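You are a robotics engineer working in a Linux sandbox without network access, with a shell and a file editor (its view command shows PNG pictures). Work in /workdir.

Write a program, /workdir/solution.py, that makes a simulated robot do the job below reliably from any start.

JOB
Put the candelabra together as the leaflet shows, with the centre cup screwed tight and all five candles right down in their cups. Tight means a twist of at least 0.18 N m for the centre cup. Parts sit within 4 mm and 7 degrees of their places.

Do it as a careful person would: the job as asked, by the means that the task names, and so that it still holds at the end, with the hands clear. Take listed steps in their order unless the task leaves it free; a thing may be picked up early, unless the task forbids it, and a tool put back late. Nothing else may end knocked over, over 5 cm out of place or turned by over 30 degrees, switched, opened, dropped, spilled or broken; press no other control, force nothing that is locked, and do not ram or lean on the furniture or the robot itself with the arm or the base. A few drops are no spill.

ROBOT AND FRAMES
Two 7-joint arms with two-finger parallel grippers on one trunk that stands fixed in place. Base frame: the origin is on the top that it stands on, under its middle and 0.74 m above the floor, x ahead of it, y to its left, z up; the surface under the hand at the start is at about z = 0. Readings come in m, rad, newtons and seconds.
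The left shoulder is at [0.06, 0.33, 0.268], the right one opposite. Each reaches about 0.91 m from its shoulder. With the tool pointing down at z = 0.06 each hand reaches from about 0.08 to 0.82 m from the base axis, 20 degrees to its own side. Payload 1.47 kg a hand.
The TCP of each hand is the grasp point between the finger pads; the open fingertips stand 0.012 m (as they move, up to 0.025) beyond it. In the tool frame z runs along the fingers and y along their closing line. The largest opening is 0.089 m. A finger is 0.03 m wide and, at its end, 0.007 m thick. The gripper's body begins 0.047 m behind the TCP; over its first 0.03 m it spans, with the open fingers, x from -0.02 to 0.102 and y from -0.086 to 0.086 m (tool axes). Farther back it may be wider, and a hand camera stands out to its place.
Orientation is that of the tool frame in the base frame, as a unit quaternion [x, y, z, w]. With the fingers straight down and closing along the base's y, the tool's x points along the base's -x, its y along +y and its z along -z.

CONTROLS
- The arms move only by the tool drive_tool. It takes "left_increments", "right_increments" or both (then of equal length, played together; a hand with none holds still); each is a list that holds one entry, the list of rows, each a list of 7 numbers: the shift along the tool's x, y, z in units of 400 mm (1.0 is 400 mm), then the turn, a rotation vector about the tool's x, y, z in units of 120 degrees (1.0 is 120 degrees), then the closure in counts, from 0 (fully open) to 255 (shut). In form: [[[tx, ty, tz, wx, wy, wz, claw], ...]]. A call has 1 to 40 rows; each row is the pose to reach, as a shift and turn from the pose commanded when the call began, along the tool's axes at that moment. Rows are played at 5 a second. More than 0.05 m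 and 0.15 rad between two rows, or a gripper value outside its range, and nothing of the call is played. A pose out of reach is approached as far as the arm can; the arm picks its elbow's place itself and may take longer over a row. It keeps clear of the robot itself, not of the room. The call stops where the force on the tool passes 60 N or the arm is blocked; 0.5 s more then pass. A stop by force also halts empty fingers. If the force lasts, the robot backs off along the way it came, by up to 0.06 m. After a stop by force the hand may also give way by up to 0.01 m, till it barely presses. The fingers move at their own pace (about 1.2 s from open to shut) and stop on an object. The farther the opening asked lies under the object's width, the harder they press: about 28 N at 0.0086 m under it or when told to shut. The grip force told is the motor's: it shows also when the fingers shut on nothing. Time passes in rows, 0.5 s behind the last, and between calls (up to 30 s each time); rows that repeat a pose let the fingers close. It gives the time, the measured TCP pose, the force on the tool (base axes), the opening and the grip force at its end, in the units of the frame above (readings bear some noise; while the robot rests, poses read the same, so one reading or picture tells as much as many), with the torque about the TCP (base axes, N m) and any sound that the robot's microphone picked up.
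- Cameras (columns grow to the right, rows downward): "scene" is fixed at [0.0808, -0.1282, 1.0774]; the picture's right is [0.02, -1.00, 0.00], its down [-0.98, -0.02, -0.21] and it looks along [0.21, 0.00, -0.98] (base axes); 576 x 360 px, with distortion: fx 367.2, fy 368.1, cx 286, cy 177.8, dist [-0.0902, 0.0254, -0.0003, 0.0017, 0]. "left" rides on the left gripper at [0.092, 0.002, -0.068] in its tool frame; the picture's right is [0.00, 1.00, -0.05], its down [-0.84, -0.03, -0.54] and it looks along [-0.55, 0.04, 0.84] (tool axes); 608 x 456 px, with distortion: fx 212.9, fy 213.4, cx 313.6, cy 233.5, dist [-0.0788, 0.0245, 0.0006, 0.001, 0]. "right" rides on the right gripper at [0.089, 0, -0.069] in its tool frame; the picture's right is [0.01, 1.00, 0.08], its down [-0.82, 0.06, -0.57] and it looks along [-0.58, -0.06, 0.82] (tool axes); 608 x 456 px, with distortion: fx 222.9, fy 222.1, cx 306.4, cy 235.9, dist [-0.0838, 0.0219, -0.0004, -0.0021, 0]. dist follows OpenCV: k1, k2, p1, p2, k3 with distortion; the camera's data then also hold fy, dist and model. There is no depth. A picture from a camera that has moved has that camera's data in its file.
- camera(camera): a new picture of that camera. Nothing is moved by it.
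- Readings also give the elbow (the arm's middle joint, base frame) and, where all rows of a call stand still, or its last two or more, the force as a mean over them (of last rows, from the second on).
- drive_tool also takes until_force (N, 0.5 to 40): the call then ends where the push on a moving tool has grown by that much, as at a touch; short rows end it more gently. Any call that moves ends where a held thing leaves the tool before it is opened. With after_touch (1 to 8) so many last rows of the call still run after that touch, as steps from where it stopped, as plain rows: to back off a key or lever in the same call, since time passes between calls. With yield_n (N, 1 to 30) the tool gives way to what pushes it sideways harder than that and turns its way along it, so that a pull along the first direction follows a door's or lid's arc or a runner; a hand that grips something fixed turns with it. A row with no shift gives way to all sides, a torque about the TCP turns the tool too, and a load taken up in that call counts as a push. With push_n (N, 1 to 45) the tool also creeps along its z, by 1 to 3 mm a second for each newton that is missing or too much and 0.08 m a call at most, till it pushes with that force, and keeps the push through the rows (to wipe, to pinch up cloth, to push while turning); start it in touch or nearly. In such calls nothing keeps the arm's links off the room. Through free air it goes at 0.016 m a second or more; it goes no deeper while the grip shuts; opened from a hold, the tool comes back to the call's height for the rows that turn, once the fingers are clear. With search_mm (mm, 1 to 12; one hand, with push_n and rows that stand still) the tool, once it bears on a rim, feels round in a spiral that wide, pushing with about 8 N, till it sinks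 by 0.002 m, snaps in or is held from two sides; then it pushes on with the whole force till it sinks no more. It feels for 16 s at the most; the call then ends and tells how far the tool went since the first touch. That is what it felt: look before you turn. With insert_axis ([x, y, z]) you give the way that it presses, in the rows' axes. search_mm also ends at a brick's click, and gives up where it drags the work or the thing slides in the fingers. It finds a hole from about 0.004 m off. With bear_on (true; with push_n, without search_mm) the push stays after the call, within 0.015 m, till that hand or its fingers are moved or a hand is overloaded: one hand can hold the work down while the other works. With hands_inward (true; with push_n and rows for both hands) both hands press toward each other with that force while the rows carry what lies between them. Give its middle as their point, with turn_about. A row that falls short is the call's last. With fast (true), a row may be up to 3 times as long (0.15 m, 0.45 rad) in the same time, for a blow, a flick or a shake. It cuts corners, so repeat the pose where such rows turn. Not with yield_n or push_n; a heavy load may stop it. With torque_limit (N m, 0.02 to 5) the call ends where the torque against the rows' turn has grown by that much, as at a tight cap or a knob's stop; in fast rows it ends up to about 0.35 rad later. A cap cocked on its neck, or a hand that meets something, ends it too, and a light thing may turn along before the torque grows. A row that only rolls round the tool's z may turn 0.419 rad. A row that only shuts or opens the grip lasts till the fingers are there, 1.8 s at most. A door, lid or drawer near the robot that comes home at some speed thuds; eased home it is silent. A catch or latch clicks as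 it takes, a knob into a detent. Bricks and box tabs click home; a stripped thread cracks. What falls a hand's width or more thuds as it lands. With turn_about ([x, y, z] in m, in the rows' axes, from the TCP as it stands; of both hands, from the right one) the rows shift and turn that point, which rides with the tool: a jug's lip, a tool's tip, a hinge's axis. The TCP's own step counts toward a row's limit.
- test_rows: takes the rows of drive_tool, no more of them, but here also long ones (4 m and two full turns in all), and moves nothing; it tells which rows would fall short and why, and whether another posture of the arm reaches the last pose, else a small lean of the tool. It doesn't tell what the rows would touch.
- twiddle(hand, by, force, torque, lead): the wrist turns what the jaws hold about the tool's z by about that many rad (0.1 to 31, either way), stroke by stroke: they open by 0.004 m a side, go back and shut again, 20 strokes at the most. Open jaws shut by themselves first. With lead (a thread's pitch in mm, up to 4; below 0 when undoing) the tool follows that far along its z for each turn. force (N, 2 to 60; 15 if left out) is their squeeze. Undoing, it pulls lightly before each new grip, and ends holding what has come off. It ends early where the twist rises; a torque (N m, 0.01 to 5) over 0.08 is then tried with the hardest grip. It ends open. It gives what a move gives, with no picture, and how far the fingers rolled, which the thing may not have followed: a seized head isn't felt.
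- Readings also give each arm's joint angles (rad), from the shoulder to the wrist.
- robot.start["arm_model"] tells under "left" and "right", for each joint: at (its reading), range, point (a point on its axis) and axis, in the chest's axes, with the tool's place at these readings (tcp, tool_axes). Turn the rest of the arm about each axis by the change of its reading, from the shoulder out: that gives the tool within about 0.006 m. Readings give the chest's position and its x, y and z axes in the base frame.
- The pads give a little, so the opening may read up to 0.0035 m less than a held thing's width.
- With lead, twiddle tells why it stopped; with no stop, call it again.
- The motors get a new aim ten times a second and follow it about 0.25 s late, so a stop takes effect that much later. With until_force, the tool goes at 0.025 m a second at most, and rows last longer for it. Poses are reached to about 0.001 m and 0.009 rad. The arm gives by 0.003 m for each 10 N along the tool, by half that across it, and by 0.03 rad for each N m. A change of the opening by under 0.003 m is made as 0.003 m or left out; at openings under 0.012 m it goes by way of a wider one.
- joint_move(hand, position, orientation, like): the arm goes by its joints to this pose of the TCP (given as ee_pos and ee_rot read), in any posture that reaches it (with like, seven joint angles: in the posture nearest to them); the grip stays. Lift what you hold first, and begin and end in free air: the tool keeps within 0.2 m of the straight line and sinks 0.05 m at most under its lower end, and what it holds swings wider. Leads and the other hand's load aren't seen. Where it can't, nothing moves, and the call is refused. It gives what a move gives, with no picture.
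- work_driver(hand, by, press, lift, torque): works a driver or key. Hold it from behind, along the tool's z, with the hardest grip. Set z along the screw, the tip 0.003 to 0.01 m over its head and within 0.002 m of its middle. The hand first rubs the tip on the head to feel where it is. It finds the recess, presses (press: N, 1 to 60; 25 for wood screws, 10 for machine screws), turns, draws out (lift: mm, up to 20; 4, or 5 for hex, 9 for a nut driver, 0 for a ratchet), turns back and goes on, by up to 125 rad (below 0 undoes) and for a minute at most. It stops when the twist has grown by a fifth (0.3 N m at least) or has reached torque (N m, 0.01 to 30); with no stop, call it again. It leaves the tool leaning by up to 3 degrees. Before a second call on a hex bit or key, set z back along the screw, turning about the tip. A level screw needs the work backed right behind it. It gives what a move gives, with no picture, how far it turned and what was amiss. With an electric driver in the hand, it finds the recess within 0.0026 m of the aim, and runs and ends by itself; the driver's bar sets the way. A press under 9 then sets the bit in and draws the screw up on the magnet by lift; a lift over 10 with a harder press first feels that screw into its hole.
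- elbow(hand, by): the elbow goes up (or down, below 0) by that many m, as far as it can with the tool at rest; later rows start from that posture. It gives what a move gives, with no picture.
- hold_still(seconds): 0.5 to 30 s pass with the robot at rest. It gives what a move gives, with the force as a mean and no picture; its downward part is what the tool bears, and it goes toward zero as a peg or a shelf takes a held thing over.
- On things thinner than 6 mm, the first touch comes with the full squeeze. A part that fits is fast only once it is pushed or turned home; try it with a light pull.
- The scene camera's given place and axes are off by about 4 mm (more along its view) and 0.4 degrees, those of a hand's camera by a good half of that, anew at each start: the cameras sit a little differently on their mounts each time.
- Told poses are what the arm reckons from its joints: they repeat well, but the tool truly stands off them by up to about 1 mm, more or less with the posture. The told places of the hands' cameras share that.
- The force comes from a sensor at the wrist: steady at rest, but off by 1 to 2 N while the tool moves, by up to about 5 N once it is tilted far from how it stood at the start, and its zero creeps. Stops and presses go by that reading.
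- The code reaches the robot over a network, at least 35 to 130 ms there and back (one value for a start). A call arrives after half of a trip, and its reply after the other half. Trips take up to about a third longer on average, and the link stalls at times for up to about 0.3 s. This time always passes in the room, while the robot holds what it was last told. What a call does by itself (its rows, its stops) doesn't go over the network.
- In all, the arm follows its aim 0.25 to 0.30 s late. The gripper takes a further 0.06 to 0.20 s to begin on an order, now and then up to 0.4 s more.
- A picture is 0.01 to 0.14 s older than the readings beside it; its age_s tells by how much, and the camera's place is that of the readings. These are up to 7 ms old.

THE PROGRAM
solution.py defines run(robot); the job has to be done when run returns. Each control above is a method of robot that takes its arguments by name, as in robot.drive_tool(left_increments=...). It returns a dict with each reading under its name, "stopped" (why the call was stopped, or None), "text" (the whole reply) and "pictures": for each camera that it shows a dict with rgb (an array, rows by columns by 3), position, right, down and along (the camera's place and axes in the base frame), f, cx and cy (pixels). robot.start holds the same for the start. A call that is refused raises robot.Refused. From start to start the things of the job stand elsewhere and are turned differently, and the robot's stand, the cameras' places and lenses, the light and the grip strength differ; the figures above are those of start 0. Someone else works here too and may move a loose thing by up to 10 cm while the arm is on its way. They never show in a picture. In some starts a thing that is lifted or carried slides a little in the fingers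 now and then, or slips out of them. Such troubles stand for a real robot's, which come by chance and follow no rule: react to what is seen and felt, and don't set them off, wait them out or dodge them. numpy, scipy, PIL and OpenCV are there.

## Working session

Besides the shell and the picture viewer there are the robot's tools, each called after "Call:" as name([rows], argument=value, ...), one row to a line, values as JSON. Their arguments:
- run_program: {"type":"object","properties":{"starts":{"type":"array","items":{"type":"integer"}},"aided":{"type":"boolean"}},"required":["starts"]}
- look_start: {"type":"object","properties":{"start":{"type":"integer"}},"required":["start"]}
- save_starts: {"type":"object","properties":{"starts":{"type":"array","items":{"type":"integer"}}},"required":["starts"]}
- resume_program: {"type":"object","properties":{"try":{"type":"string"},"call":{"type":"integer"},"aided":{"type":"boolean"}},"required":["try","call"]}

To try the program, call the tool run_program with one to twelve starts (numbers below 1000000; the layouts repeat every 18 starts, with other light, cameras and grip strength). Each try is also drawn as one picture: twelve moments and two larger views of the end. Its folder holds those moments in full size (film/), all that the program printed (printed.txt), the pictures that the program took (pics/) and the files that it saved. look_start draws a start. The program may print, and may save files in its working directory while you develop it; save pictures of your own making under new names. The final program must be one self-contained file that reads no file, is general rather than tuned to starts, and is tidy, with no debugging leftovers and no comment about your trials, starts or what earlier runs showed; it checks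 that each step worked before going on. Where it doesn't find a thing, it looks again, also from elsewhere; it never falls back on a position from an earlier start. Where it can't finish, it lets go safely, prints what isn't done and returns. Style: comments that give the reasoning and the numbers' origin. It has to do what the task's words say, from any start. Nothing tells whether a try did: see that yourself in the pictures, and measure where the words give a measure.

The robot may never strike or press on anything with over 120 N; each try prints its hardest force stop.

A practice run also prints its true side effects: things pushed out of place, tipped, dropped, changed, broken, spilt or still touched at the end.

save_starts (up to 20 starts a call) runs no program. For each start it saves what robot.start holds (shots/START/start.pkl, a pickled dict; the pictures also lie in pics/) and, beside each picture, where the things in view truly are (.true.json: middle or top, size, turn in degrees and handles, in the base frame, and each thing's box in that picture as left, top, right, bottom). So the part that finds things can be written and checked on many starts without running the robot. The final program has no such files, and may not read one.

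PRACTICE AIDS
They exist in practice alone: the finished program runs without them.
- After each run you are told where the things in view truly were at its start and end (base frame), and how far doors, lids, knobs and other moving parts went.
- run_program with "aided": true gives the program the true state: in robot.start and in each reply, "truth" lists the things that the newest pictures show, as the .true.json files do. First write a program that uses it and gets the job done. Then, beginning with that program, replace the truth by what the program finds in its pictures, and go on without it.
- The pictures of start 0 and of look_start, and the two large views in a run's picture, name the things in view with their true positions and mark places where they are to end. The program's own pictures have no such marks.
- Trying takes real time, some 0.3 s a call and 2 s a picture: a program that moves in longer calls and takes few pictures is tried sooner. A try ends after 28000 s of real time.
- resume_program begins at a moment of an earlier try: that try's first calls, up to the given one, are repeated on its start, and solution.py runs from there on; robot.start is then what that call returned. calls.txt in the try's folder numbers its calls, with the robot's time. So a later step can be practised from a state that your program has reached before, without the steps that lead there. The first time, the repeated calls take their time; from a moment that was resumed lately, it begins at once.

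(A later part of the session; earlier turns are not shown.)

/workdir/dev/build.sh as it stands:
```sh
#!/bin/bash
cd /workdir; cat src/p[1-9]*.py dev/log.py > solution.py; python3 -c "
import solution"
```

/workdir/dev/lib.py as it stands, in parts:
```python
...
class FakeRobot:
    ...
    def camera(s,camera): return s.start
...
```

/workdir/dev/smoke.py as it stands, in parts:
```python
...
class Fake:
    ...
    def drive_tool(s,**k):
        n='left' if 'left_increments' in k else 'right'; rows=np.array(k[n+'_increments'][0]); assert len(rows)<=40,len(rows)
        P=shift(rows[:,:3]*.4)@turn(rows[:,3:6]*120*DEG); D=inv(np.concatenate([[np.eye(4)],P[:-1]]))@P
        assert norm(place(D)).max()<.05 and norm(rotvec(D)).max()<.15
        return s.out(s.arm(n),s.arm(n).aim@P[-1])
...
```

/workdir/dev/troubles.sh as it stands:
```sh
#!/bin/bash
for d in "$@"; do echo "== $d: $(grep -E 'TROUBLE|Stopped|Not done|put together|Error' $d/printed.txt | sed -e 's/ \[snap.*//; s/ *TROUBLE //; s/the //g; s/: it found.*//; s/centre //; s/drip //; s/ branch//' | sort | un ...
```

```bash
cd /workdir && sed -n 283,300p runs/033_start206/printed.txt | cut -c1-230; cat dev/lib.py; cat dev/resume.py; cat dev/x_tight.py
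```

```text
    [218] move<tighten<persist r [ 386.6 -156.7  187.3] e [-0.4 -1.2  2.3] yaw 126.5 lean 0.6 F [-2.6 -3.1  5.4] M [-0.2   0.17  0.09] op 33.6 q [ 0.5 -0.3  0.   2.4 -0.   1.   1.4] t 577.6  {'stops so far': '1, the hardest at 60 
    [219] move<tighten<persist r [ 386.5 -156.8  187.3] e [-0.5 -1.3  2.3] yaw 123.4 lean 0.7 F [-2.6 -3.3  5.4] M [-0.2   0.15  0.14] op 33.6 q [ 0.5 -0.3  0.   2.4  0.   1.   1.5] t 578.6  {'stops so far': '1, the hardest at 60 
    [220] move<tighten<persist r [ 386.3 -156.8  187.3] e [-0.7 -1.3  2.3] yaw 120.6 lean 0.7 F [-2.3 -3.5  5.7] M [-0.18  0.35  0.13] op 33.6 q [ 0.5 -0.3  0.   2.4  0.   1.   1.5] t 579.6  {'stops so far': '1, the hardest at 60 
    [221] move<tighten<persist r [ 386.1 -156.9  187.3] e [-0.9 -1.4  2.3] yaw 117.5 lean 0.6 F [-2.5 -3.5  5.6] M [-0.18  0.36  0.16] op 33.6 q [ 0.5 -0.3  0.   2.4  0.   1.   1.6] t 580.6  {'stops so far': '1, the hardest at 60 
    [222] move<tighten<persist r [ 386.2 -156.7  187.3] e [-0.8 -1.2  2.3] yaw 114.2 lean 0.6 F [-2.7 -3.4  5.8] M [-0.04  0.24  0.21] op 33.6 q [ 0.5 -0.3  0.   2.4  0.   1.   1.6] t 581.6  {'stops so far': '1, the hardest at 60 
    [223] move<tighten<persist r [ 386.2 -156.7  187.3] e [-0.8 -1.2  2.3] yaw 111.5 lean 0.6 F [-5.4 -3.2  6.6] M [-0.03  0.21  0.22] op 33.6 q [ 0.4 -0.3  0.   2.4  0.   1.   1.7] t 582.6  {'stops so far': '1, the hardest at 60 
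    [224] move<tighten<persist r [ 386.1 -156.7  187.4] e [-0.9 -1.2  2.4] yaw 108.6 lean 0.5 F [-5.  -3.3  6.9] M [-0.16  0.34  0.24] op 33.6 q [ 0.4 -0.3  0.   2.5  0.   1.   1.7] t 583.6  {'stops so far': '1, the hardest at 60 
    [225] move<tighten<persist r [ 385.9 -156.8  187.4] e [-1.1 -1.3  2.4] yaw 105.7 lean 0.5 F [-5.1 -3.3  6.8] M [-0.15  0.33  0.26] op 33.6 q [ 0.4 -0.3  0.1  2.5  0.   1.   1.8] t 584.6  {'stops so far': '1, the hardest at 60 
    [226] move<tighten<persist r [ 385.8 -156.7  187.4] e [-1.2 -1.2  2.4] yaw 102.5 lean 0.6 F [-6.2 -5.3  7. ] M [-0.15  0.09  0.32] op 33.6 q [ 0.4 -0.3  0.1  2.5  0.   1.   1.8] t 585.6  {'stops so far': '1, the hardest at 60 
    [227] open_to<let_go<tighten r [ 387.3 -156.1  185.7] e [ 0.3 -0.6  0.7] yaw 102.1 lean 0.0 F [-0.1  0.   0.1] M [-0.01  0.   -0.02] op 53.6 q [ 0.4 -0.3  0.1  2.5  0.   1.   1.8] t 587.0  {'stops so far': '1, the hardest at 6
    [228] move<let_go<tighten r [ 387.  -155.8  255.3] e [ 0.  -0.3  0.3] yaw 102.1 lean 0.0 F [-0.4 -0.2  0.2] M [ 0.01 -0.04 -0.03] op 53.6 q [ 0.4 -0.4  0.1  2.3  0.   1.2  1.8] t 588.6  {'stops so far': '1, the hardest at 60 N
    [229] open_to<let_go<tighten l [471.6 -69.4 140.8] e [ 0.4  0.2 -0.7] yaw -106.1 lean 40.9 F [-0.7 -0.1  0.4] M [ 0.03 -0.1   0.07] op 48.3 q [0.5 0.4 0.1 2.  1.  0.8 1.2] t 590.0  {'stops so far': '1, the hardest at 60 N'}
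    [230] move<let_go<tighten l [484.1 -24.8 194.2] e [ 0.3  0.7 -0.1] yaw -106.1 lean 40.9 F [-0.6 -0.2  0.4] M [ 0.05 -0.09  0.06] op 48.3 q [0.4 0.2 0.  2.  0.9 1.  1.2] t 591.7  {'stops so far': '1, the hardest at 60 N'}
  [231] look 55 right
* track foot 0.58 err [ 0.7 -0.6  0.7] yaw -0.6 tilt 0.0/0 (0.1s)
* ==== advance drip pan after call 231 [snap 15]
* plan #4 drip pan right slant -12 cost 0.65 from [ 0.36 -0.04 -0.  ]/0 to [ 0.47 -0.08  0.11]/0 fit (2.5s)
    [232] open_to<take<pick r [ 386.9 -155.8  255.2] e [-0.1 -0.3  0.2] yaw 102.1 lean 0.0 F [-0.4 -0.1  0.2] M [-0.01 -0.04 -0.03] op 75.6 q [ 0.4 -0.4  0.1  2.3  0.   1.2  1.8] t 596.0  {'stops so far': '1, the hardest at 60 N'}
import sys,glob,pickle,time,os
sys.path.insert(0,'/workdir/dev')
from util import load,sheet,grid
for f in sorted(glob.glob('/workdir/src/p*.py')): exec(compile(open(f).read(),f,'exec'))
np.set_printoptions(suppress=True,precision=2,linewidth=200)
BY={'long branch':LONG,'short branch':SHORT,'spacer bead':BEAD,'drip pan':PAN,'red candle':CANDLE,'centre cup':CUP,'candelabra foot':FOOT}
def view_of(f,mounts):
    p,d=load(f); c=d['cam']; s=d['state']; m=mounts.setdefault(c,Mount())
    if c=='scene': v=View(p,m)
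    else:
        T=shift(s[c+'_ee_pos']); T[:3,:3]=Rotation.from_quat(s[c+'_ee_rot']).as_matrix()
        v=View(p,m,T,s[c+'_opening'])
    v.truth=d['reply'].get('truth'); v.cam=c; return v
def truth_things(tr):
    out=[]
    for t in tr:
        if t['name'] in BY:
            s=BY[t['name']]; out.append(Thing(s,shift([*t['centre'][:2],t['foot_top_z'][0]])@turn(Z,t['yaw']*DEG)))
    return out
def overlay(v,group,others=(),size=600,pad=1.25,dots=True,gain=1.0):
    pts,tg=v.outline(group,others)
    if len(pts)==0: return np.zeros((size,size,3),np.uint8)
    uv=v.project(pts); c=(uv.min(0)+uv.max(0))/2; k=size/(pad*np.ptp(uv,axis=0).max()+4)
    M=np.array([[k,0,size/2-k*c[0]],[0,k,size/2-k*c[1]]])
    im=cv2.warpAffine(v.rgb,M,(size,size),flags=cv2.INTER_CUBIC)
    im=(255*(im/255.)**(0.75)).astype(np.uint8)
    if dots:
        for q in (uv-c)*k+size/2: cv2.circle(im,(int(q[0]*16),int(q[1]*16)),20,(0,255,255),-1,cv2.LINE_AA,4)
    return im
class FakeRobot:
    def __init__(s,start): s.start=start
    def camera(s,camera): return s.start
def start_of(i): return pickle.load(open(f'/workdir/shots/{i}/start.pkl','rb'))
SH={s.name:s for s in BY.values()}
def run_views(d,shared=True):
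    L=pickle.load(open(d+'/log.pkl','rb')); fs=[f for f in sorted(glob.glob(d+'/pics/*.png'),key=lambda f:int(os.path.basename(f).split('_')[0])) if '/000_' not in f and 'scene' not in f]
    fs=fs[-len(L['views']):]
    assert len(fs)==len(L['views']),(len(fs),len(L['views']))
    M={'left':Mount(),'right':Mount()}; V=[]
    for k,(f,e) in enumerate(zip(fs,L['views'])):
        m=M[e['cam']]
        if not shared: m=Mount(); m.error=e['mount']
        v=View(dict(e['pic'],rgb=cv2.imread(f)[:,:,::-1]),m,e['tool'],e['opening']); v.truth=e['truth']; v.cam=e['cam']; v.entry=e; v.index=k; V.append(v)
    return V,M,L
RUNS=[f'/workdir/runs/013_start{i}' for i in range(18,27)]+[f'/workdir/runs/014_start{i}' for i in range(27,36)]
def all_truth(V):
    out=[]
    for v in V:
        for t in v.truth or []:
            if not any(t['name']==o['name'] and norm(np.array(t['centre'])-o['centre'])<0.005 for o in out): out.append(t)
    return out
def true_level(tr): return [t['foot_top_z'][0] for t in tr if t['name']=='candelabra foot'][0]

import io,zlib
def restore(d,k,robot=None):
    L=pickle.load(open(d+'/log.pkl','rb')); tag,call,blob=L['snaps'][k]
    class U(pickle.Unpickler):
        def persistent_load(self,p): return {'shape':lambda:SH[p[1]],'class':lambda:globals()[p[1]],'none':lambda:None,'robot':lambda:robot}[p[0]]()
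    return U(io.BytesIO(zlib.decompress(blob))).load()
def put(arm,pose,q=None):
    q=arm.solve(pose[None])[0][0] if q is None else q
    arm.reading=dict(arm.reading); arm.reading[arm.name+'_ee_pos']=place(pose); arm.reading[arm.name+'_ee_rot']=Rotation.from_matrix(pose[:3,:3]).as_quat(); arm.reading[arm.name+'_joint angles']=q; arm.aim=pose
    if arm.held: arm.held.pose=pose@arm.grip
def map_image(job,k=4):
    H=job.table.heights.reshape(len(job.table.xs),-1)
    ins=(job.table.inset(job.table.cells)>0).reshape(H.shape)
    im=cv2.applyColorMap((H/0.28*255).astype(np.uint8),cv2.COLORMAP_JET); im[~ins]//=3
    im=cv2.resize(im[::-1,::-1],None,fx=k,fy=k,interpolation=0)
    px=lambda p:(int((job.table.ys[-1]-p[1])/0.01*k+k/2),int((job.table.xs[-1]-p[0])/0.01*k+k/2))
    for t in job.things:
        for p in t.cloud: cv2.circle(im,px(p),1,{'red':(0,0,255),'gold':(0,200,255),'silver':(200,200,200)}[t.shape.colour],-1)
    for a in job.arms:
        for b in a.balls(a.read('joint angles')[None])[0]: cv2.circle(im,px(b),int(b[3]*100*k),(255,255,255),1)
    return im
SL=[0, 12, -12, 22, -22, 32, -32, 41, -41, 52, 62, -62, 90, -90]
def tilt(p): return np.arccos(p[2,2].clip(-1,1))/DEG
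def say(r,shape):
    i=(GRASPS[shape]+BY_SOCKET.get(shape,[])).index(r.grasp)
    return '%s hold %d slant %d cost %.2f from %s/%.0f to %s/%.0f %s'%(r.arm.name,i//14,SL[i%14],r.cost,place(r.start),tilt(r.start),place(r.goal) if r.goal is not None else '',tilt(r.goal) if r.goal is not None else 0,r.kind or '')
def snaps(d): return [(k,s[0]) for k,s in enumerate(pickle.load(open(d+'/log.pkl','rb'))['snaps'])]
_restore=restore
def restore(d,k,robot=None):
    job,x=_restore(d,k,robot)
    t=job.table
    if not hasattr(t,'shoulders'):
        t.shoulders=np.array([a.shoulder for a in job.arms]); t.bases=(t.shoulders+spun(.11*X,Z,8)).reshape(-1,3)
        bare = ndimage.binary_opening((t.heights == 0).reshape(len(t.xs), -1), np.ones((4, 4)))
        t.edges=ConvexHull(np.vstack([t.cells[bare.ravel()], t.bases])[:, :2]).equations
    for a in job.arms:
        if not hasattr(a,'tried'): a.tried=[]
    return job,x

def slant(g): return round(np.arctan2(g.tool[2,0],-g.tool[2,2])/DEG)
def say(r,shape=None):
    return '%s slant %d cost %.2f from %s/%.0f to %s/%.0f %s'%(r.arm.name,slant(r.grasp),r.cost,place(r.start),tilt(r.start),place(r.goal) if r.goal is not None else '',tilt(r.goal) if r.goal is not None else 0,r.kind or '')
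# usage: resume.py RUN SNAP  -> solution.py that carries on from that snapshot
import sys,pickle,base64,subprocess
subprocess.run('/workdir/dev/build.sh')
L=pickle.load(open(sys.argv[1]+'/log.pkl','rb')); tag,call,blob=L['snaps'][int(sys.argv[2])]
open('/workdir/solution.py','a').write(f'''
import base64 as _b64
_BLOB = {base64.b64encode(blob)!r}
def _jinit(self, robot):
    SH = {{s.name: s for s in (FOOT, *KIT)}}
    class U(_pk.Unpickler):
        def persistent_load(s, p): return {{'shape':lambda:SH[p[1]],'class':lambda:globals()[p[1]],'none':lambda:None,'robot':lambda:robot}}[p[0]]()
    job, extra = U(_io.BytesIO(_zlib.decompress(_b64.b64decode(_BLOB)))).load()
    self.__dict__.update(job.__dict__); _LOG_JOB[:] = [self]; _LOG['calls'] = {call}
Job.__init__ = _jinit
Job.prepare = lambda self: None
''' + (open(sys.argv[3]).read() if len(sys.argv)>3 else ''))
print('resume at call',call,tag)

def _work(self):
    self.persist(self.tighten, self.seats[3])
    self.persist(self.advance, self.seats[4])
Job.work = _work
Job.withdraw = lambda self: None
Job.undone = lambda self: []
```

```bash
cd /workdir && cat > solution.py <<'E'
import numpy as np
def run(robot):
    print(robot.start['text'])
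    for c in ('scene','left','right'): robot.camera(camera=c)
    r=robot.drive_tool(right_increments=[[[0,0,0,0,0,0,255]]*2])
    print(r['text'])
    r=robot.hold_still(seconds=1)
    print(r['text'])
    for c in ('left','right'): robot.camera(camera=c)
E
for r in runs/033_start*; do echo $r; grep -h "open_to<tighten" $r/printed.txt | tail -1 | cut -c1-200; grep -h "open_to<brace" $r/printed.txt | tail -1 | cut -c1-200; done
```

```text
runs/033_start100
    [216] open_to<tighten<persist r [364.5 198.1 186.5] e [-0.1  0.1  0.4] yaw -116.8 lean 0.0 F [-1.7  0.6  0.7] M [-0.01 -0.08  0.  ] op 33.7 q [ 1.   0.5  0.1  1.5 -0.   1.2 -0. ] t 596.5  
    [214] open_to<brace<tighten l [473.6 160.1 139.1] e [-0.3 -0.4  0.2] yaw 65.4 lean 62.1 F [ 0.7 -0.4 -0.5] M [-0.07  0.03 -0.02] op 28.9 q [-0.1  0.4  0.1  2.   0.9  1.5 -2.5] t 593.3  
runs/033_start18
    [285] open_to<tighten<persist l [ 370.3 -182.8  188.5] e [ 0.2 -0.  -0.3] yaw 84.0 lean 0.1 F [ 0.1  0.4 -0.3] M [-0.06  0.01  0.03] op 33.7 q [ 1.1  0.5 -0.1  1.5  0.   1.2 -0.7] t 720.8  
    [283] open_to<brace<tighten r [ 490.2 -195.7  142.1] e [-0.2 -0.3  0.5] yaw 118.8 lean 62.1 F [-1.5 -0.3  3.4] M [-0.11  0.04  0.03] op 28.4 q [-0.1  0.5  0.   1.8  0.8  1.6  0.6] t 717.6  
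runs/033_start200
    [232] open_to<tighten<persist l [409.3 165.8 184.8] e [-0.3 -0.2 -0.4] yaw 99.5 lean 0.1 F [1.1 0.8 0.5] M [-0.1   0.17  0.03] op 33.5 q [ 0.4 -0.2  0.1  2.4  0.   1.  -1. ] t 622.5  
    [230] open_to<brace<tighten r [293.9 139.4 141.7] e [-0.1 -0.4 -0.5] yaw 13.0 lean 32.0 F [0.1 0.9 1.1] M [-0.13  0.09 -0.09] op 28.9 q [ 1.2  0.2  0.   2.2 -0.9  0.6 -1.5] t 619.1  
runs/033_start201
runs/033_start204
    [410] open_to<tighten<persist r [392.8  87.  182.6] e [-0.4 -0.   0.3] yaw 159.2 lean 0.2 F [-0.2 -0.9  1. ] M [-0.07  0.05  0.04] op 34.0 q [ 0.9  0.3  0.   1.9 -0.   1.   1.3] t 1016.1  
    [408] open_to<brace<tighten l [427.4 208.8 135.4] e [0.5 0.2 0.3] yaw -105.6 lean 61.9 F [ 0.1 -0.4 -0.5] M [-0.04 -0.11  0.17] op 28.9 q [-0.3  0.2  0.1  2.3  0.9  1.4  0.6] t 1013.0  
runs/033_start205
    [269] open_to<tighten<persist r [298.6 183.1 183.2] e [ 0.2  0.3 -0.5] yaw -162.9 lean 0.4 F [-0.8 -0.8  0.2] M [ 0.14 -0.1   0.01] op 33.5 q [ 1.1  0.4  0.1  1.7 -0.   1.1  0.9] t 694.2  
    [267] open_to<brace<tighten l [263.7 299.4 136.4] e [-0.5  0.5 -0.1] yaw -129.0 lean 61.9 F [-0.7  0.7  0.1] M [ 0.04  0.03 -0.06] op 28.8 q [-0.4  0.1  0.1  2.5  0.4  1.6  0.3] t 691.0  
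runs/033_start206
    [217] open_to<tighten<persist r [ 386.6 -156.7  187.4] e [-0.4 -1.2  2.4] yaw 129.2 lean 0.7 F [-3.6 -3.7  6.2] M [-0.27  0.18  0.08] op 33.6 q [ 0.5 -0.3 -0.   2.4 -0.   1.   1.4] t 576.6 STOP st
    [215] open_to<brace<tighten l [471.5 -69.5 141.3] e [ 0.3  0.1 -0.2] yaw -106.1 lean 40.9 F [ 0.1 -0.1  0.8] M [ 0.08 -0.09  0.04] op 28.7 q [0.5 0.4 0.1 2.  1.  0.8 1.2] t 573.9  
runs/033_start207
    [274] open_to<tighten<persist r [352.9 122.5 183. ] e [ 0.   0.1 -0.1] yaw -170.0 lean 0.3 F [-0.3  0.4  0.1] M [-0.02 -0.02 -0.01] op 33.7 q [ 0.9  0.3  0.1  1.8 -0.   1.   0.8] t 685.7  
    [272] open_to<brace<tighten l [416.8 231.4 135.9] e [0.3 0.1 0. ] yaw -120.2 lean 61.8 F [ 3.4 -0.4  2. ] M [ 0.12 -0.1  -0.09] op 28.9 q [-0.2  0.3  0.   2.1  0.7  1.6  0.5] t 682.7  
runs/033_start212
    [242] open_to<tighten<persist r [ 367.2 -256.6  179.4] e [-0.3  0.1  0. ] yaw 105.1 lean 0.0 F [-0.4 -0.4  0.4] M [ 0.    0.03 -0.04] op 34.0 q [ 0.3 -0.5 -0.   2.6 -0.   1.   1.6] t 674.7  
    [240] open_to<brace<tighten l [ 477.4 -205.2  132.3] e [0.3 0.3 0.1] yaw -99.6 lean 61.8 F [2.5 0.1 0.1] M [-0.09 -0.11  0.01] op 28.3 q [0.7 0.6 0.  1.7 1.5 0.8 0.9] t 671.4  
runs/033_start214
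    [181] open_to<tighten<persist l [ 342.3 -154.3  182.4] e [-0.4  0.2  0.6] yaw 50.1 lean 0.1 F [-0.4  0.7  0.2] M [0.02 0.05 0.  ] op 33.5 q [ 1.   0.3  0.   1.7 -0.   1.1 -1.2] t 510.1  
    [179] open_to<brace<tighten r [ 445.1 -227.7  134.9] e [-0.1  0.3  0.3] yaw 144.5 lean 62.1 F [-0.7 -0.9 -1. ] M [ 0.18  0.06 -0.19] op 28.9 q [-0.1  0.6  0.   1.7  0.5  1.8  0.4] t 506.8  
runs/033_start215
    [256] open_to<tighten<persist l [445.5 130.  181.5] e [-0.1 -0.4  0.3] yaw 134.4 lean 0.0 F [-1.6 -1.2  0.7] M [ 0.01 -0.02  0.  ] op 34.0 q [ 0.4 -0.1  0.1  2.3  0.   1.  -0.3] t 659.0  
    [254] open_to<brace<tighten r [324.2 121.9 137.9] e [-0.8  0.6  0.2] yaw 4.2 lean 41.1 F [-0.7  0.8 -1.2] M [ 0.08 -0.17  0.03] op 28.8 q [ 1.2  0.2  0.   2.2 -1.1  0.7 -1.1] t 655.6  
runs/033_start217
    [297] open_to<tighten<persist r [321.7 107.6 180.1] e [-0.2  0.4  0.4] yaw -133.6 lean 0.1 F [-0.8  1.3  0.1] M [ 0.02  0.08 -0.03] op 33.6 q [ 1.   0.2  0.1  2.  -0.   1.   0.2] t 773.1  
    [295] open_to<brace<tighten l [315.1 226.1 136.4] e [-0.6  0.9  0.2] yaw -144.6 lean 41.1 F [-1.8  2.7  1.4] M [ 0.08  0.05 -0.08] op 28.8 q [-0.1 -0.1  0.1  2.4  0.4  1.4  0.4] t 769.6  
```

Call:
resume_program(try="033_start206", call=216, aided=true)

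```text
start 206: the program ran to its end; ended at 579 s after 7 calls; force stops 0; side effects: cand long is still touched; cand cup is still touched; picture: runs/034_start206/film.png
truly, at the start (base frame, m): long branch middle [0.477, 0.19, 0.016], turned -95.0 degrees; short branch middle [0.571, -0.275, 0.016], turned 130.0 degrees; drip pan middle [0.188, -0.052, 0.001], turned 19.0 degrees; drip pan middle [0.358, -0.038, 0.001], turned -116.0 degrees; drip pan middle [0.607, -0.137, 0.001], turned -104.0 degrees; drip pan middle [0.358, 0.117, 0.001], turned -112.0 degrees; red candle middle [0.253, -0.29, 0.049], turned 27.0 degrees; red candle middle [0.226, -0.344, 0.049], turned 67.0 degrees; red candle middle [0.199, -0.398, 0.049], turned -75.0 degrees; red candle middle [0.293, -0.344, 0.049], turned -72.0 degrees; red candle middle [0.266, -0.398, 0.049], turned -26.0 degrees; centre cup middle [0.433, -0.279, 0.012], turned 59.0 degrees; candle holder block middle [0.253, -0.357, 0.007], turned -117.0 degrees; candelabra foot middle [0.387, -0.156, 0.076], turned -135.0 degrees; leaflet middle [0.666, 0.158, 0.128], turned -84.0 degrees; wax taper tin middle [0.703, -0.519, 0.061], turned -53.0 degrees
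truly, at the end (base frame, m): long branch middle [0.387, -0.155, 0.111], turned 44.0 degrees; spacer bead middle [0.387, -0.155, 0.117], turned 86.0 degrees; short branch middle [0.387, -0.155, 0.149], turned 135.0 degrees; drip pan middle [0.188, -0.052, 0.001], turned 19.0 degrees; drip pan middle [0.358, -0.038, 0.001], turned -116.0 degrees; drip pan middle [0.607, -0.137, 0.001], turned -104.0 degrees; drip pan middle [0.358, 0.117, 0.001], turned -112.0 degrees; red candle middle [0.253, -0.29, 0.049], turned 27.0 degrees; red candle middle [0.226, -0.344, 0.049], turned 67.0 degrees; red candle middle [0.199, -0.398, 0.049], turned -75.0 degrees; red candle middle [0.293, -0.344, 0.049], turned -72.0 degrees; red candle middle [0.266, -0.398, 0.049], turned -26.0 degrees; centre cup middle [0.387, -0.155, 0.167], turned -58.0 degrees; candelabra foot middle [0.387, -0.155, 0.076], turned -134.0 degrees; leaflet middle [0.666, 0.158, 0.128], turned -84.0 degrees; candle holder block middle [0.253, -0.357, 0.007], turned -117.0 degrees
time: 575.5
left_ee_pos: [0.4715, -0.0697, 0.1412]
left_ee_rot: [0.749, 0.563, -0.279, 0.211]
left_ft_force: [0.2, -0.1, 0.8]
left_moment: [0.07, -0.09, 0.09]
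left_opening: 0.0287
left_finger_force: 27.8
left_joint angles: [0.511, 0.358, 0.068, 1.969, 0.955, 0.841, 1.19]
left_elbow: [0.19, 0.253, 0.524]
right_ee_pos: [0.3873, -0.1554, 0.1853]
right_ee_rot: [0.903, -0.431, -0.001, 0.0]
right_ft_force: [-0.1, -0.1, 0.1]
right_moment: [0.01, 0.0, -0.01]
right_opening: 0.0469
right_finger_force: 0.0
right_joint angles: [0.496, -0.279, -0.005, 2.457, 0.0, 0.965, 1.381]
right_elbow: [0.0337, -0.3449, 0.5639]
right joints allow a turn about the tool's z of: [1.745, -5.236]
chest position: [0.0002, -0.0001, 0.268]
chest axes: [[1.0, 0.0, 0.0], [0.0, 1.0, 0.0], [0.0, 0.0, 1.0]]
time: 577.3
left_ee_pos: [0.4715, -0.0696, 0.1411]
left_ee_rot: [0.749, 0.563, -0.279, 0.211]
left_ft_force: [0.1, 0.0, 0.9]
left_mean force: [0.18, 0.04, 0.92]
left_moment: [0.09, -0.1, 0.09]
left_opening: 0.0287
left_finger_force: 27.7
left_joint angles: [0.511, 0.358, 0.068, 1.969, 0.955, 0.841, 1.19]
left_elbow: [0.19, 0.253, 0.524]
right_ee_pos: [0.3872, -0.1554, 0.1854]
right_ee_rot: [0.903, -0.431, -0.001, 0.0]
right_ft_force: [-0.4, -0.2, 0.3]
right_mean force: [-0.29, -0.15, 0.23]
right_moment: [-0.01, -0.01, -0.03]
right_opening: 0.0336
right_finger_force: 27.4
right_joint angles: [0.496, -0.279, -0.005, 2.457, 0.0, 0.965, 1.381]
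right_elbow: [0.0337, -0.3449, 0.5639]
right joints allow a turn about the tool's z of: [1.745, -5.236]
chest position: [0.0002, -0.0001, 0.268]
chest axes: [[1.0, 0.0, 0.0], [0.0, 1.0, 0.0], [0.0, 0.0, 1.0]]
time: 578.8
left_ee_pos: [0.4714, -0.0696, 0.1411]
left_ee_rot: [0.749, 0.563, -0.279, 0.211]
left_ft_force: [0.1, 0.1, 0.8]
left_mean force: [0.11, 0.08, 0.91]
left_moment: [0.07, -0.08, 0.09]
left_opening: 0.0287
left_finger_force: 28.3
left_joint angles: [0.511, 0.358, 0.068, 1.969, 0.955, 0.841, 1.19]
left_elbow: [0.19, 0.253, 0.524]
right_ee_pos: [0.3872, -0.1554, 0.1854]
right_ee_rot: [0.903, -0.431, -0.001, 0.0]
right_ft_force: [-0.5, -0.2, 0.3]
right_mean force: [-0.4, -0.21, 0.3]
right_moment: [-0.01, -0.02, -0.03]
right_opening: 0.0336
right_finger_force: 28.4
right_joint angles: [0.496, -0.279, -0.005, 2.457, 0.0, 0.965, 1.381]
right_elbow: [0.0337, -0.3449, 0.5639]
chest position: [0.0002, -0.0001, 0.268]
chest axes: [[1.0, 0.0, 0.0], [0.0, 1.0, 0.0], [0.0, 0.0, 1.0]]
```

```bash
cd /workdir && ls runs/034_start206/pics | tail -14; python3 - <<'E'
import cv2,glob,numpy as np
fs=sorted(glob.glob('runs/034_start206/pics/*.png'))[-5:]
print(fs)
ims=[cv2.resize(cv2.imread(f),(760,570)) for f in fs[:3]]
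ims.append(cv2.resize(cv2.imread(sorted(glob.glob('runs/034_start206/film/*.png'))[-1]),(760,570)))
cv2.imwrite('/tmp/a.png',np.vstack([np.hstack(ims[:2]),np.hstack(ims[2:])]))
E
```

```text
257_scene.json
257_scene.png
258_left.json
258_left.png
259_right.json
259_right.png
262_left.json
262_left.png
263_right.json
263_right.png
['runs/034_start206/pics/257_scene.png', 'runs/034_start206/pics/258_left.png', 'runs/034_start206/pics/259_right.png', 'runs/034_start206/pics/262_left.png', 'runs/034_start206/pics/263_right.png']
```

View /tmp/a.png

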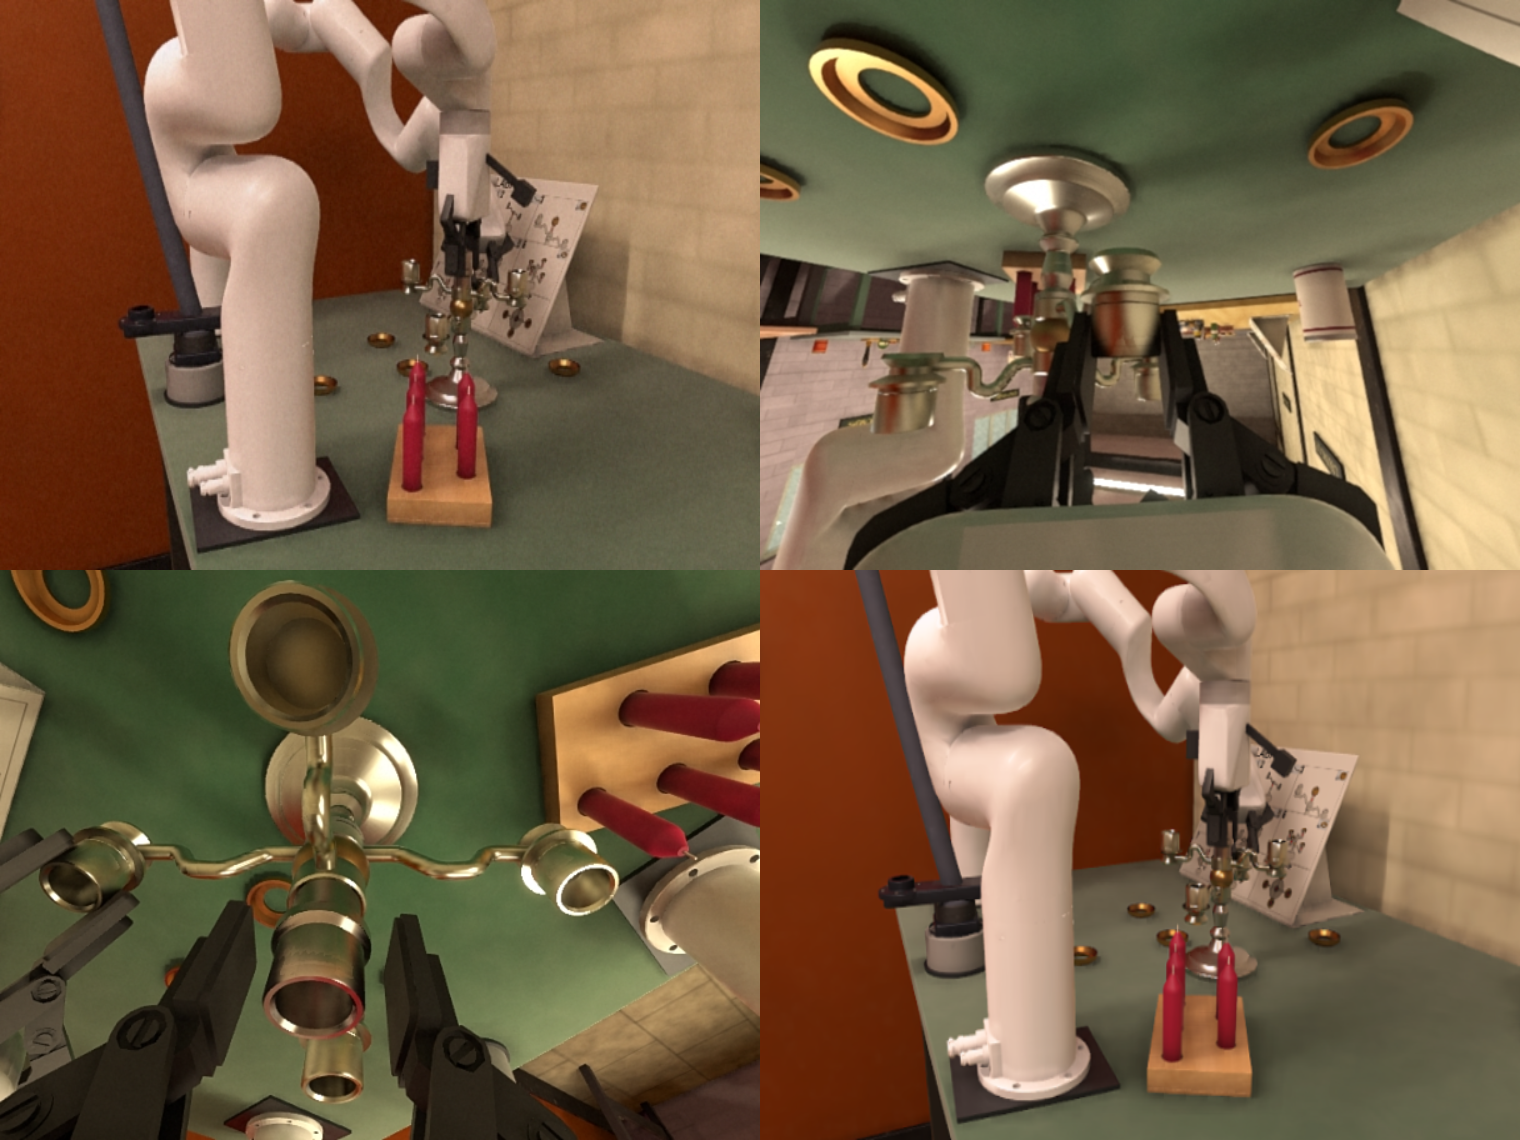

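```bash
cd /workdir && cat > solution.py <<'E'
import numpy as np
def run(robot):
    def go(claw,dy=0,**k):
        return robot.drive_tool(right_increments=[[[0,dy/400,0,0,0,0,claw]]*2],**k)
    r=go(255); print('first',r['stopped'],r['right_ft_force'],r['left_ft_force'],r['right_ee_pos'])
    for i in range(36):
        go(120)
        dy={12:1.2,24:-2.4}.get(i,0)
        if dy: go(120,dy)
        r=go(255)
        print(i,r['stopped'],r['right_ft_force'],r['left_ft_force'],r['right_ee_pos'])
E
```

```text
(no output)
```

Call:
resume_program(try="033_start206", call=216)

```text
start 206: the program ran to its end; ended at 687 s after 75 calls; force stops 1, the hardest at 60 N; side effects: cand long is still touched; cand cup is still touched; picture: runs/035_start206/film.png
truly, at the start (base frame, m): long branch middle [0.477, 0.19, 0.016], turned -95.0 degrees; short branch middle [0.571, -0.275, 0.016], turned 130.0 degrees; drip pan middle [0.188, -0.052, 0.001], turned 19.0 degrees; drip pan middle [0.358, -0.038, 0.001], turned -116.0 degrees; drip pan middle [0.607, -0.137, 0.001], turned -104.0 degrees; drip pan middle [0.358, 0.117, 0.001], turned -112.0 degrees; red candle middle [0.253, -0.29, 0.049], turned 27.0 degrees; red candle middle [0.226, -0.344, 0.049], turned 67.0 degrees; red candle middle [0.199, -0.398, 0.049], turned -75.0 degrees; red candle middle [0.293, -0.344, 0.049], turned -72.0 degrees; red candle middle [0.266, -0.398, 0.049], turned -26.0 degrees; centre cup middle [0.433, -0.279, 0.012], turned 59.0 degrees; candle holder block middle [0.253, -0.357, 0.007], turned -117.0 degrees; candelabra foot middle [0.387, -0.156, 0.076], turned -135.0 degrees; leaflet middle [0.666, 0.158, 0.128], turned -84.0 degrees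; wax taper tin middle [0.703, -0.519, 0.061], turned -53.0 degrees
truly, at the end (base frame, m): long branch middle [0.385, -0.152, 0.112], turned 42.0 degrees; spacer bead middle [0.385, -0.153, 0.118], turned 83.0 degrees; short branch middle [0.385, -0.152, 0.15], turned 132.0 degrees; drip pan middle [0.188, -0.052, 0.001], turned 19.0 degrees; drip pan middle [0.358, -0.038, 0.001], turned -116.0 degrees; drip pan middle [0.607, -0.137, 0.001], turned -104.0 degrees; drip pan middle [0.358, 0.117, 0.001], turned -112.0 degrees; red candle middle [0.253, -0.29, 0.049], turned 27.0 degrees; red candle middle [0.226, -0.344, 0.049], turned 67.0 degrees; red candle middle [0.199, -0.398, 0.049], turned -75.0 degrees; red candle middle [0.293, -0.344, 0.049], turned -72.0 degrees; red candle middle [0.266, -0.398, 0.049], turned -26.0 degrees; centre cup middle [0.384, -0.152, 0.168], turned -65.0 degrees; candelabra foot middle [0.385, -0.152, 0.076], turned -136.0 degrees; leaflet middle [0.666, 0.158, 0.128], turned -84.0 degrees; candle holder block middle [0.253, -0.357, 0.007], turned -117.0 degrees
-1.9, 0.4] [0.3867, -0.1565, 0.1873]
0 None [-0.6, -0.4, 0.7] [-2.6, -2.2, -1.0] [0.3866, -0.1566, 0.1872]
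1 None [-0.3, -0.3, 0.5] [-2.9, -2.2, -0.8] [0.3866, -0.1566, 0.1871]
2 None [-0.4, -0.2, 0.6] [-2.7, -2.3, -0.8] [0.3866, -0.1566, 0.187]
3 None [-0.3, -0.1, 0.6] [-2.6, -2.3, -0.7] [0.3867, -0.1566, 0.1869]
4 None [-0.2, -0.1, 0.3] [-2.9, -2.3, -0.3] [0.3866, -0.1567, 0.1869]
5 None [-0.4, 0.0, 0.5] [-2.5, -2.3, -0.6] [0.3869, -0.1566, 0.187]
6 None [-0.3, 0.1, 0.4] [-2.4, -2.2, -0.3] [0.3869, -0.1566, 0.187]
7 None [-0.2, 0.2, 0.4] [-2.4, -2.0, -0.1] [0.3869, -0.1566, 0.1869]
8 None [-0.6, -0.1, 0.1] [-3.1, -2.2, 0.5] [0.3865, -0.1569, 0.187]
9 None [0.7, 0.7, 0.8] [-2.4, -2.3, 0.8] [0.3867, -0.157, 0.1876]
10 None [0.0, 0.1, 0.6] [-2.2, -2.0, 0.6] [0.3868, -0.1569, 0.1875]
11 None [-0.2, 0.0, 0.5] [-1.9, -1.8, 0.5] [0.3869, -0.1569, 0.1875]
12 None [0.7, 0.6, 0.5] [-2.1, -2.0, 0.9] [0.3861, -0.1563, 0.185]
13 None [0.4, 0.4, 0.1] [-2.2, -2.0, 0.9] [0.3867, -0.1568, 0.1854]
14 None [-0.2, 0.2, 0.3] [-2.0, -1.7, 0.9] [0.3869, -0.1567, 0.1854]
15 None [-0.3, -0.1, 0.2] [-1.8, -1.5, 0.8] [0.3869, -0.1567, 0.1853]
16 None [1.2, 2.3, 0.0] [-2.2, -2.6, 0.8] [0.3858, -0.1568, 0.1853]
17 None [0.5, 0.5, 0.6] [-1.9, -1.6, 0.5] [0.3861, -0.1566, 0.1854]
18 None [0.8, 0.8, 0.8] [-1.9, -1.7, 0.7] [0.3862, -0.1568, 0.1855]
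19 None [0.2, 0.4, 0.4] [-1.7, -1.3, 0.7] [0.3862, -0.1566, 0.1854]
20 None [1.3, 1.3, 0.5] [-2.2, -1.4, 0.8] [0.3865, -0.1572, 0.1856]
21 None [1.0, 0.8, 0.8] [-1.7, -1.4, 0.8] [0.3864, -0.157, 0.1856]
22 None [0.8, 0.7, 0.6] [-1.6, -1.2, 0.5] [0.3865, -0.1567, 0.1854]
23 None [1.3, 0.5, 0.5] [-2.1, -1.2, 0.6] [0.386, -0.1563, 0.1855]
24 None [-2.5, -1.5, 0.7] [-0.1, 0.2, -0.8] [0.3872, -0.156, 0.1851]
25 None [-3.9, -0.5, 1.3] [0.2, -0.2, -0.1] [0.3873, -0.1557, 0.1851]
26 None [-2.3, -1.2, 0.4] [0.1, 0.1, 0.1] [0.3871, -0.1557, 0.185]
27 None [-3.1, -2.1, 1.5] [0.4, 0.9, -1.2] [0.3876, -0.1558, 0.185]
28 None [-2.1, -1.6, 0.2] [0.1, 0.3, 0.1] [0.3871, -0.1558, 0.1847]
29 None [-2.6, -2.1, 1.3] [0.6, 0.8, -0.4] [0.3873, -0.1556, 0.1855]
30 None [-2.5, -1.7, 1.0] [0.4, 0.4, -0.2] [0.3871, -0.1554, 0.1853]
31 None [-1.8, -2.4, 1.0] [0.4, 1.1, -0.1] [0.3878, -0.156, 0.1852]
32 None [-2.7, -1.7, 1.6] [0.6, 1.1, -0.3] [0.3874, -0.1556, 0.1853]
33 None [-1.7, -1.0, 0.9] [0.3, 0.4, 0.0] [0.3872, -0.1558, 0.1853]
34 None [-2.3, -1.8, 0.8] [0.5, 0.8, -0.6] [0.3872, -0.1556, 0.1852]
35 None [-1.9, -1.3, 0.5] [0.7, 0.4, -0.3] [0.3875, -0.156, 0.1848]
```

```bash
cd /workdir && dev/troubles.sh runs/033_start201 runs/033_start100; grep -v "^    \[" runs/033_start201/printed.txt | grep -v "look [0-9]" | cut -c1-200 | sed -n 1,90p
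```

```text
== runs/033_start201: 1 Not done: a long is not in its place; a bead is not in its place; a short branch is not in its place; a cup is not in its place; a pan is not in its place; a drip pan is not in its place; a drip pan is not in its place; a drip pan is not in its place; a candle is not in its place; a candle is not in its place; a candle is not in its place; a candle is not in its place; a candle is not in its place; centre cup is not tight;1 Stopped: left hand met something on its way to long;1 left hand met something on its way to long;8 long is not where it was;1 long slipped out of left hand;1 neither hand gets at long;8 no free way for left hand; | drip carry,long carry,long drag,long drag,long drag,long drag,long drag,long drag,long drag,long drag,long drag,
== runs/033_start100: 1 Not done: a pan is not in its place; a drip pan is not in its place; a drip pan is not in its place; a candle is not in its place; a candle is not in its place; a candle is not in its place; a candle is not in its place; a candle is not in its place;1 Stopped: neither hand gets at pan;8 neither hand gets at pan;1 pan slipped out of right hand;12 right arm refused a move; | drip carry,drip carry,
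  TROUBLE no free way for the left hand [snap 0]
  TROUBLE no free way for the left hand [snap 1]
  TROUBLE no free way for the left hand [snap 2]
* candidates foot [0.48, 0.26, 0.15, 0.05] (0.5s)
* find foot err [ 2.5 -4.2 -4. ] yaw -29.0 tilt 0.0/0 (1.1s)
* sight_post err [-0.4  0.4  1.8] yaw -6.8 tilt 0.0/0 (0.5s)
* sight_post err [-0.3  0.5  2.3] yaw -5.3 tilt 0.0/0 (0.5s)
* sight_post err [-1.2  0.  -0.2] yaw -4.0 tilt 0.0/0 (1.0s)
* calibrate left [1.48 0.23 2.75] [ 0.23  0.08 -0.08] right [2.11 2.98 0.88] [-0.09 -0.03  0.12] level -1.2 foot err [-1.2  0.  -0.2] yaw -4.0 tilt 0.0/0 (5.6s)
* candidates long branch [0.59, 0.22, 0.25, 0.18] (11.2s)
* candidates short branch [0.6, 0.21, 0.14, 0.02] (9.1s)
* candidates drip pan [0.87, 0.82, 0.8, 0.65, 0.64, 0.64] (0.8s)
* candidates bead [0.77, 0.5, 0.37, 0.5] (1.9s)
* candidates candle [0.68, 0.65, 0.68, 0.67, 0.65, 0.35, 0.3, 0.14] (4.6s)
* candidates centre cup [0.62, 0.36, 0.28, 0.19] (7.3s)
* identify centre cup 0.72 err [-0.6  0.1  0.3] tilt 0.0/0 (4.1s)
* find long branch err [-0.3  0.   0.3] yaw -0.1 tilt 0.0/0; short branch err [-1.   0.   0.3] yaw -0.2 tilt 0.0/0; drip pan err [-1.5  1.5  0.3] tilt 0.0/0; drip pan err [-1.5 -0.5  0.3] tilt 0.0/0; 
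  TROUBLE no free way for the left hand [snap 3]
* candidates drip pan [0.77, 0.59, 0.07, -0.06] (0.7s)
* find drip pan err [-1.5  0.5  0.3] tilt 0.0/0 (1.4s)
* rehearse [1.61, 0.34, 0.07, 1.01, 10.57, 0.15, 0.14, 0.08, 0.85, 0.34, 0.58, 0.24, 0.28] reach [0.14, 0.14, 0.14, 1.13, 0.57, 0.14, 0.17, 0.4, 0.4, 0.09, 0.02, 0.52, 0.31] (19.5s)
* rehearse [1.61, 0.2, 0.07, 0.49, 10.68, 0.08, 0.14, 0.08, 0.85, 0.34, 0.58, 0.24, 0.28] reach [0.14, 0.14, 0.14, 1.13, 0.09, 0.69, 0.11, 0.55, 0.02, 0.66, 0.1, 0.26, 0.31] (18.9s)
* ==== set_aside drip pan after call 152 [snap 4]
* plan #4 drip pan left slant -32 cost 1.90 from [ 0.17 -0.28 -0.  ]/0 to [ 0.34  0.   -0.  ]/0 carry (7.1s)
* track drip pan 0.86 err [-1.9 -0.5  0.3] tilt 0.0/0 (0.0s)
* sight_held drip pan agree 0.86 moved [-1.5  0.  -0.1] [0.1 0.5 0. ] err [-0.7 -0.9  0.8] tilt 0.3/0 (0.1s)
* ==== advance long branch after call 170 [snap 5]
* plan #0 long branch left slant 41 cost 2.62 from [ 0.46 -0.06 -0.  ]/0 to [ 0.42 -0.04 -0.  ]/0 carry (4.3s)
* track long branch 0.78 err [-0.6 -0.9  0.3] yaw 0.4 tilt 0.0/0 (0.1s)
* sight_held long branch agree 0.77 moved [-0.3  0.5  0. ] [-0.1  0.3  0.1] err [-0.5 -1.3 -0.1] yaw -0.6 tilt 0.3/0 (0.3s)
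* ==== advance long branch after call 186 [snap 6]
* plan #0 long branch left slant -0 cost 0.14 from [ 0.42 -0.04 -0.  ]/0 to [ 0.33 -0.26  0.09]/0 fit (0.9s)
* track long branch 0.73 err [-0.9 -0.4  0.3] yaw 0.4 tilt 0.0/0 (0.1s)
  TROUBLE the long branch slipped out of the left hand [snap 7]
* ==== recover long branch after call 193 [snap 8]
* track foot 0.61 err [-1.4  0.3 -0.2] yaw -4.0 tilt 0.0/0 (0.1s)
* candidates long branch [0.29, 0.28, 0.25, 0.09] (9.4s)
* identify long branch 0.37 err [ 67.5 -30.    0.3] yaw 16.0 tilt 0.0/0 (7.1s)
* find long branch err [ 67.5 -30.    0.3] yaw 16.0 tilt 0.0/0 (16.8s)
* ==== advance long branch after call 229 [snap 9]
  TROUBLE neither hand gets at the long branch [snap 10]
* ==== recover long branch after call 229 [snap 11]
* track foot 0.62 err [-1.4  0.1 -0.2] yaw -4.0 tilt 0.0/0 (0.1s)
* candidates long branch [0.33, 0.27, 0.21, 0.18] (9.7s)
* identify long branch 0.31 at [487.9 -69.4  20.3] tilt 0.0 yaw 82.8 (6.6s)
* find long branch at [487.9 -69.4  20.3] tilt 0.0 yaw 82.8 (16.5s)
* ==== advance long branch after call 259 [snap 12]
* plan #0 long branch left slant -0 cost 0.77 from [ 0.49 -0.07 -0.  ]/0 to [ 0.43 -0.07 -0.  ]/0 drag (3.7s)
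* track long branch 0.19 at [483.1 -70.8  20.3] tilt 0.0 yaw 85.3 (0.1s)
  TROUBLE the long branch is not where it was [snap 13]
* ==== recover long branch after call 265 [snap 14]
* track foot 0.63 at [ 332.4 -260.6   79.8] tilt 0.0 yaw -155.0 (0.1s)
* candidates long branch [0.34, 0.27, 0.22, 0.18] (10.2s)
* identify long branch 0.33 at [487.8 -69.9  20.3] tilt 0.0 yaw 83.5 (6.5s)
* find long branch at [487.8 -69.9  20.3] tilt 0.0 yaw 83.5 (17.0s)
* ==== advance long branch after call 300 [snap 15]
* plan #0 long branch right slant -0 cost 0.78 from [ 0.49 -0.07 -0.  ]/0 to [ 0.43 -0.01 -0.  ]/0 drag (3.6s)
* track long branch 0.18 at [495.  -71.6  20.3] tilt 0.0 yaw 78.9 (0.1s)
  TROUBLE the long branch is not where it was [snap 16]
* ==== recover long branch after call 306 [snap 17]
* track foot 0.62 at [ 332.6 -260.8   79.8] tilt 0.0 yaw -155.0 (0.1s)
* candidates long branch [0.34, 0.26, 0.21, 0.19] (9.4s)
* identify long branch 0.32 at [488.  -69.6  20.3] tilt 0.0 yaw 82.9 (6.7s)
* find long branch at [488.  -69.6  20.3] tilt 0.0 yaw 82.9 (16.5s)
* ==== advance long branch after call 339 [snap 18]
* plan #0 long branch left slant -12 cost 1.00 from [ 0.49 -0.07 -0.  ]/0 to [ 0.43 -0.07 -0.  ]/0 drag (4.6s)
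* track long branch 0.16 at [500.7 -71.7  20.3] tilt 0.0 yaw 89.4 (0.1s)
  TROUBLE the long branch is not where it was [snap 19]
* ==== recover long branch after call 347 [snap 20]
* track foot 0.61 at [ 332.7 -260.8   79.8] tilt 0.0 yaw -155.0 (0.1s)
* candidates long branch [0.33, 0.26, 0.22, 0.18] (9.7s)
* identify long branch 0.40 at [487.9 -68.7  45. ] tilt 8.4 yaw 83.4 (6.8s)
* find long branch at [487.9 -68.7  45. ] tilt 8.4 yaw 83.4 (16.7s)
* ==== advance long branch after call 382 [snap 21]
* plan #0 long branch right slant -0 cost 0.62 from [ 0.49 -0.07  0.02]/8 to [ 0.43 -0.07  0.  ]/8 drag (4.4s)
* track long branch 0.31 at [487.1 -69.4  45. ] tilt 8.4 yaw 86.9 (0.1s)
* track long branch 0.28 at [487.3 -69.9  45. ] tilt 8.4 yaw 87.0 (0.1s)
  TROUBLE the long branch is not where it was [snap 22]
* ==== recover long branch after call 390 [snap 23]
* track foot 0.63 at [ 332.7 -260.9   79.8] tilt 0.0 yaw -155.0 (0.1s)
* candidates long branch [0.34, 0.27, 0.22, 0.19] (9.9s)
* identify long branch 0.30 at [487.9 -69.   20.3] tilt 0.0 yaw 82.8 (7.0s)
* identify long branch 0.21 at [ 748.  -466.8   18.9] tilt 77.5 yaw 88.2 (7.3s)
  TROUBLE no free way for the left hand [snap 24]
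* candidates long branch [0.33, 0.29, 0.22, 0.19] (10.7s)
* identify long branch 0.32 at [489.  -70.2  20.3] tilt 0.0 yaw 82.9 (5.7s)
* find long branch at [489.  -70.2  20.3] tilt 0.0 yaw 82.9 (17.2s)
* ==== advance long branch after call 493 [snap 25]
* plan #0 long branch right slant -0 cost 1.13 from [ 0.49 -0.07 -0.  ]/0 to [ 0.43 -0.01 -0.  ]/0 drag (4.4s)
* track long branch 0.18 at [491.9 -72.9  20.3] tilt 0.0 yaw 81.1 (0.1s)
```

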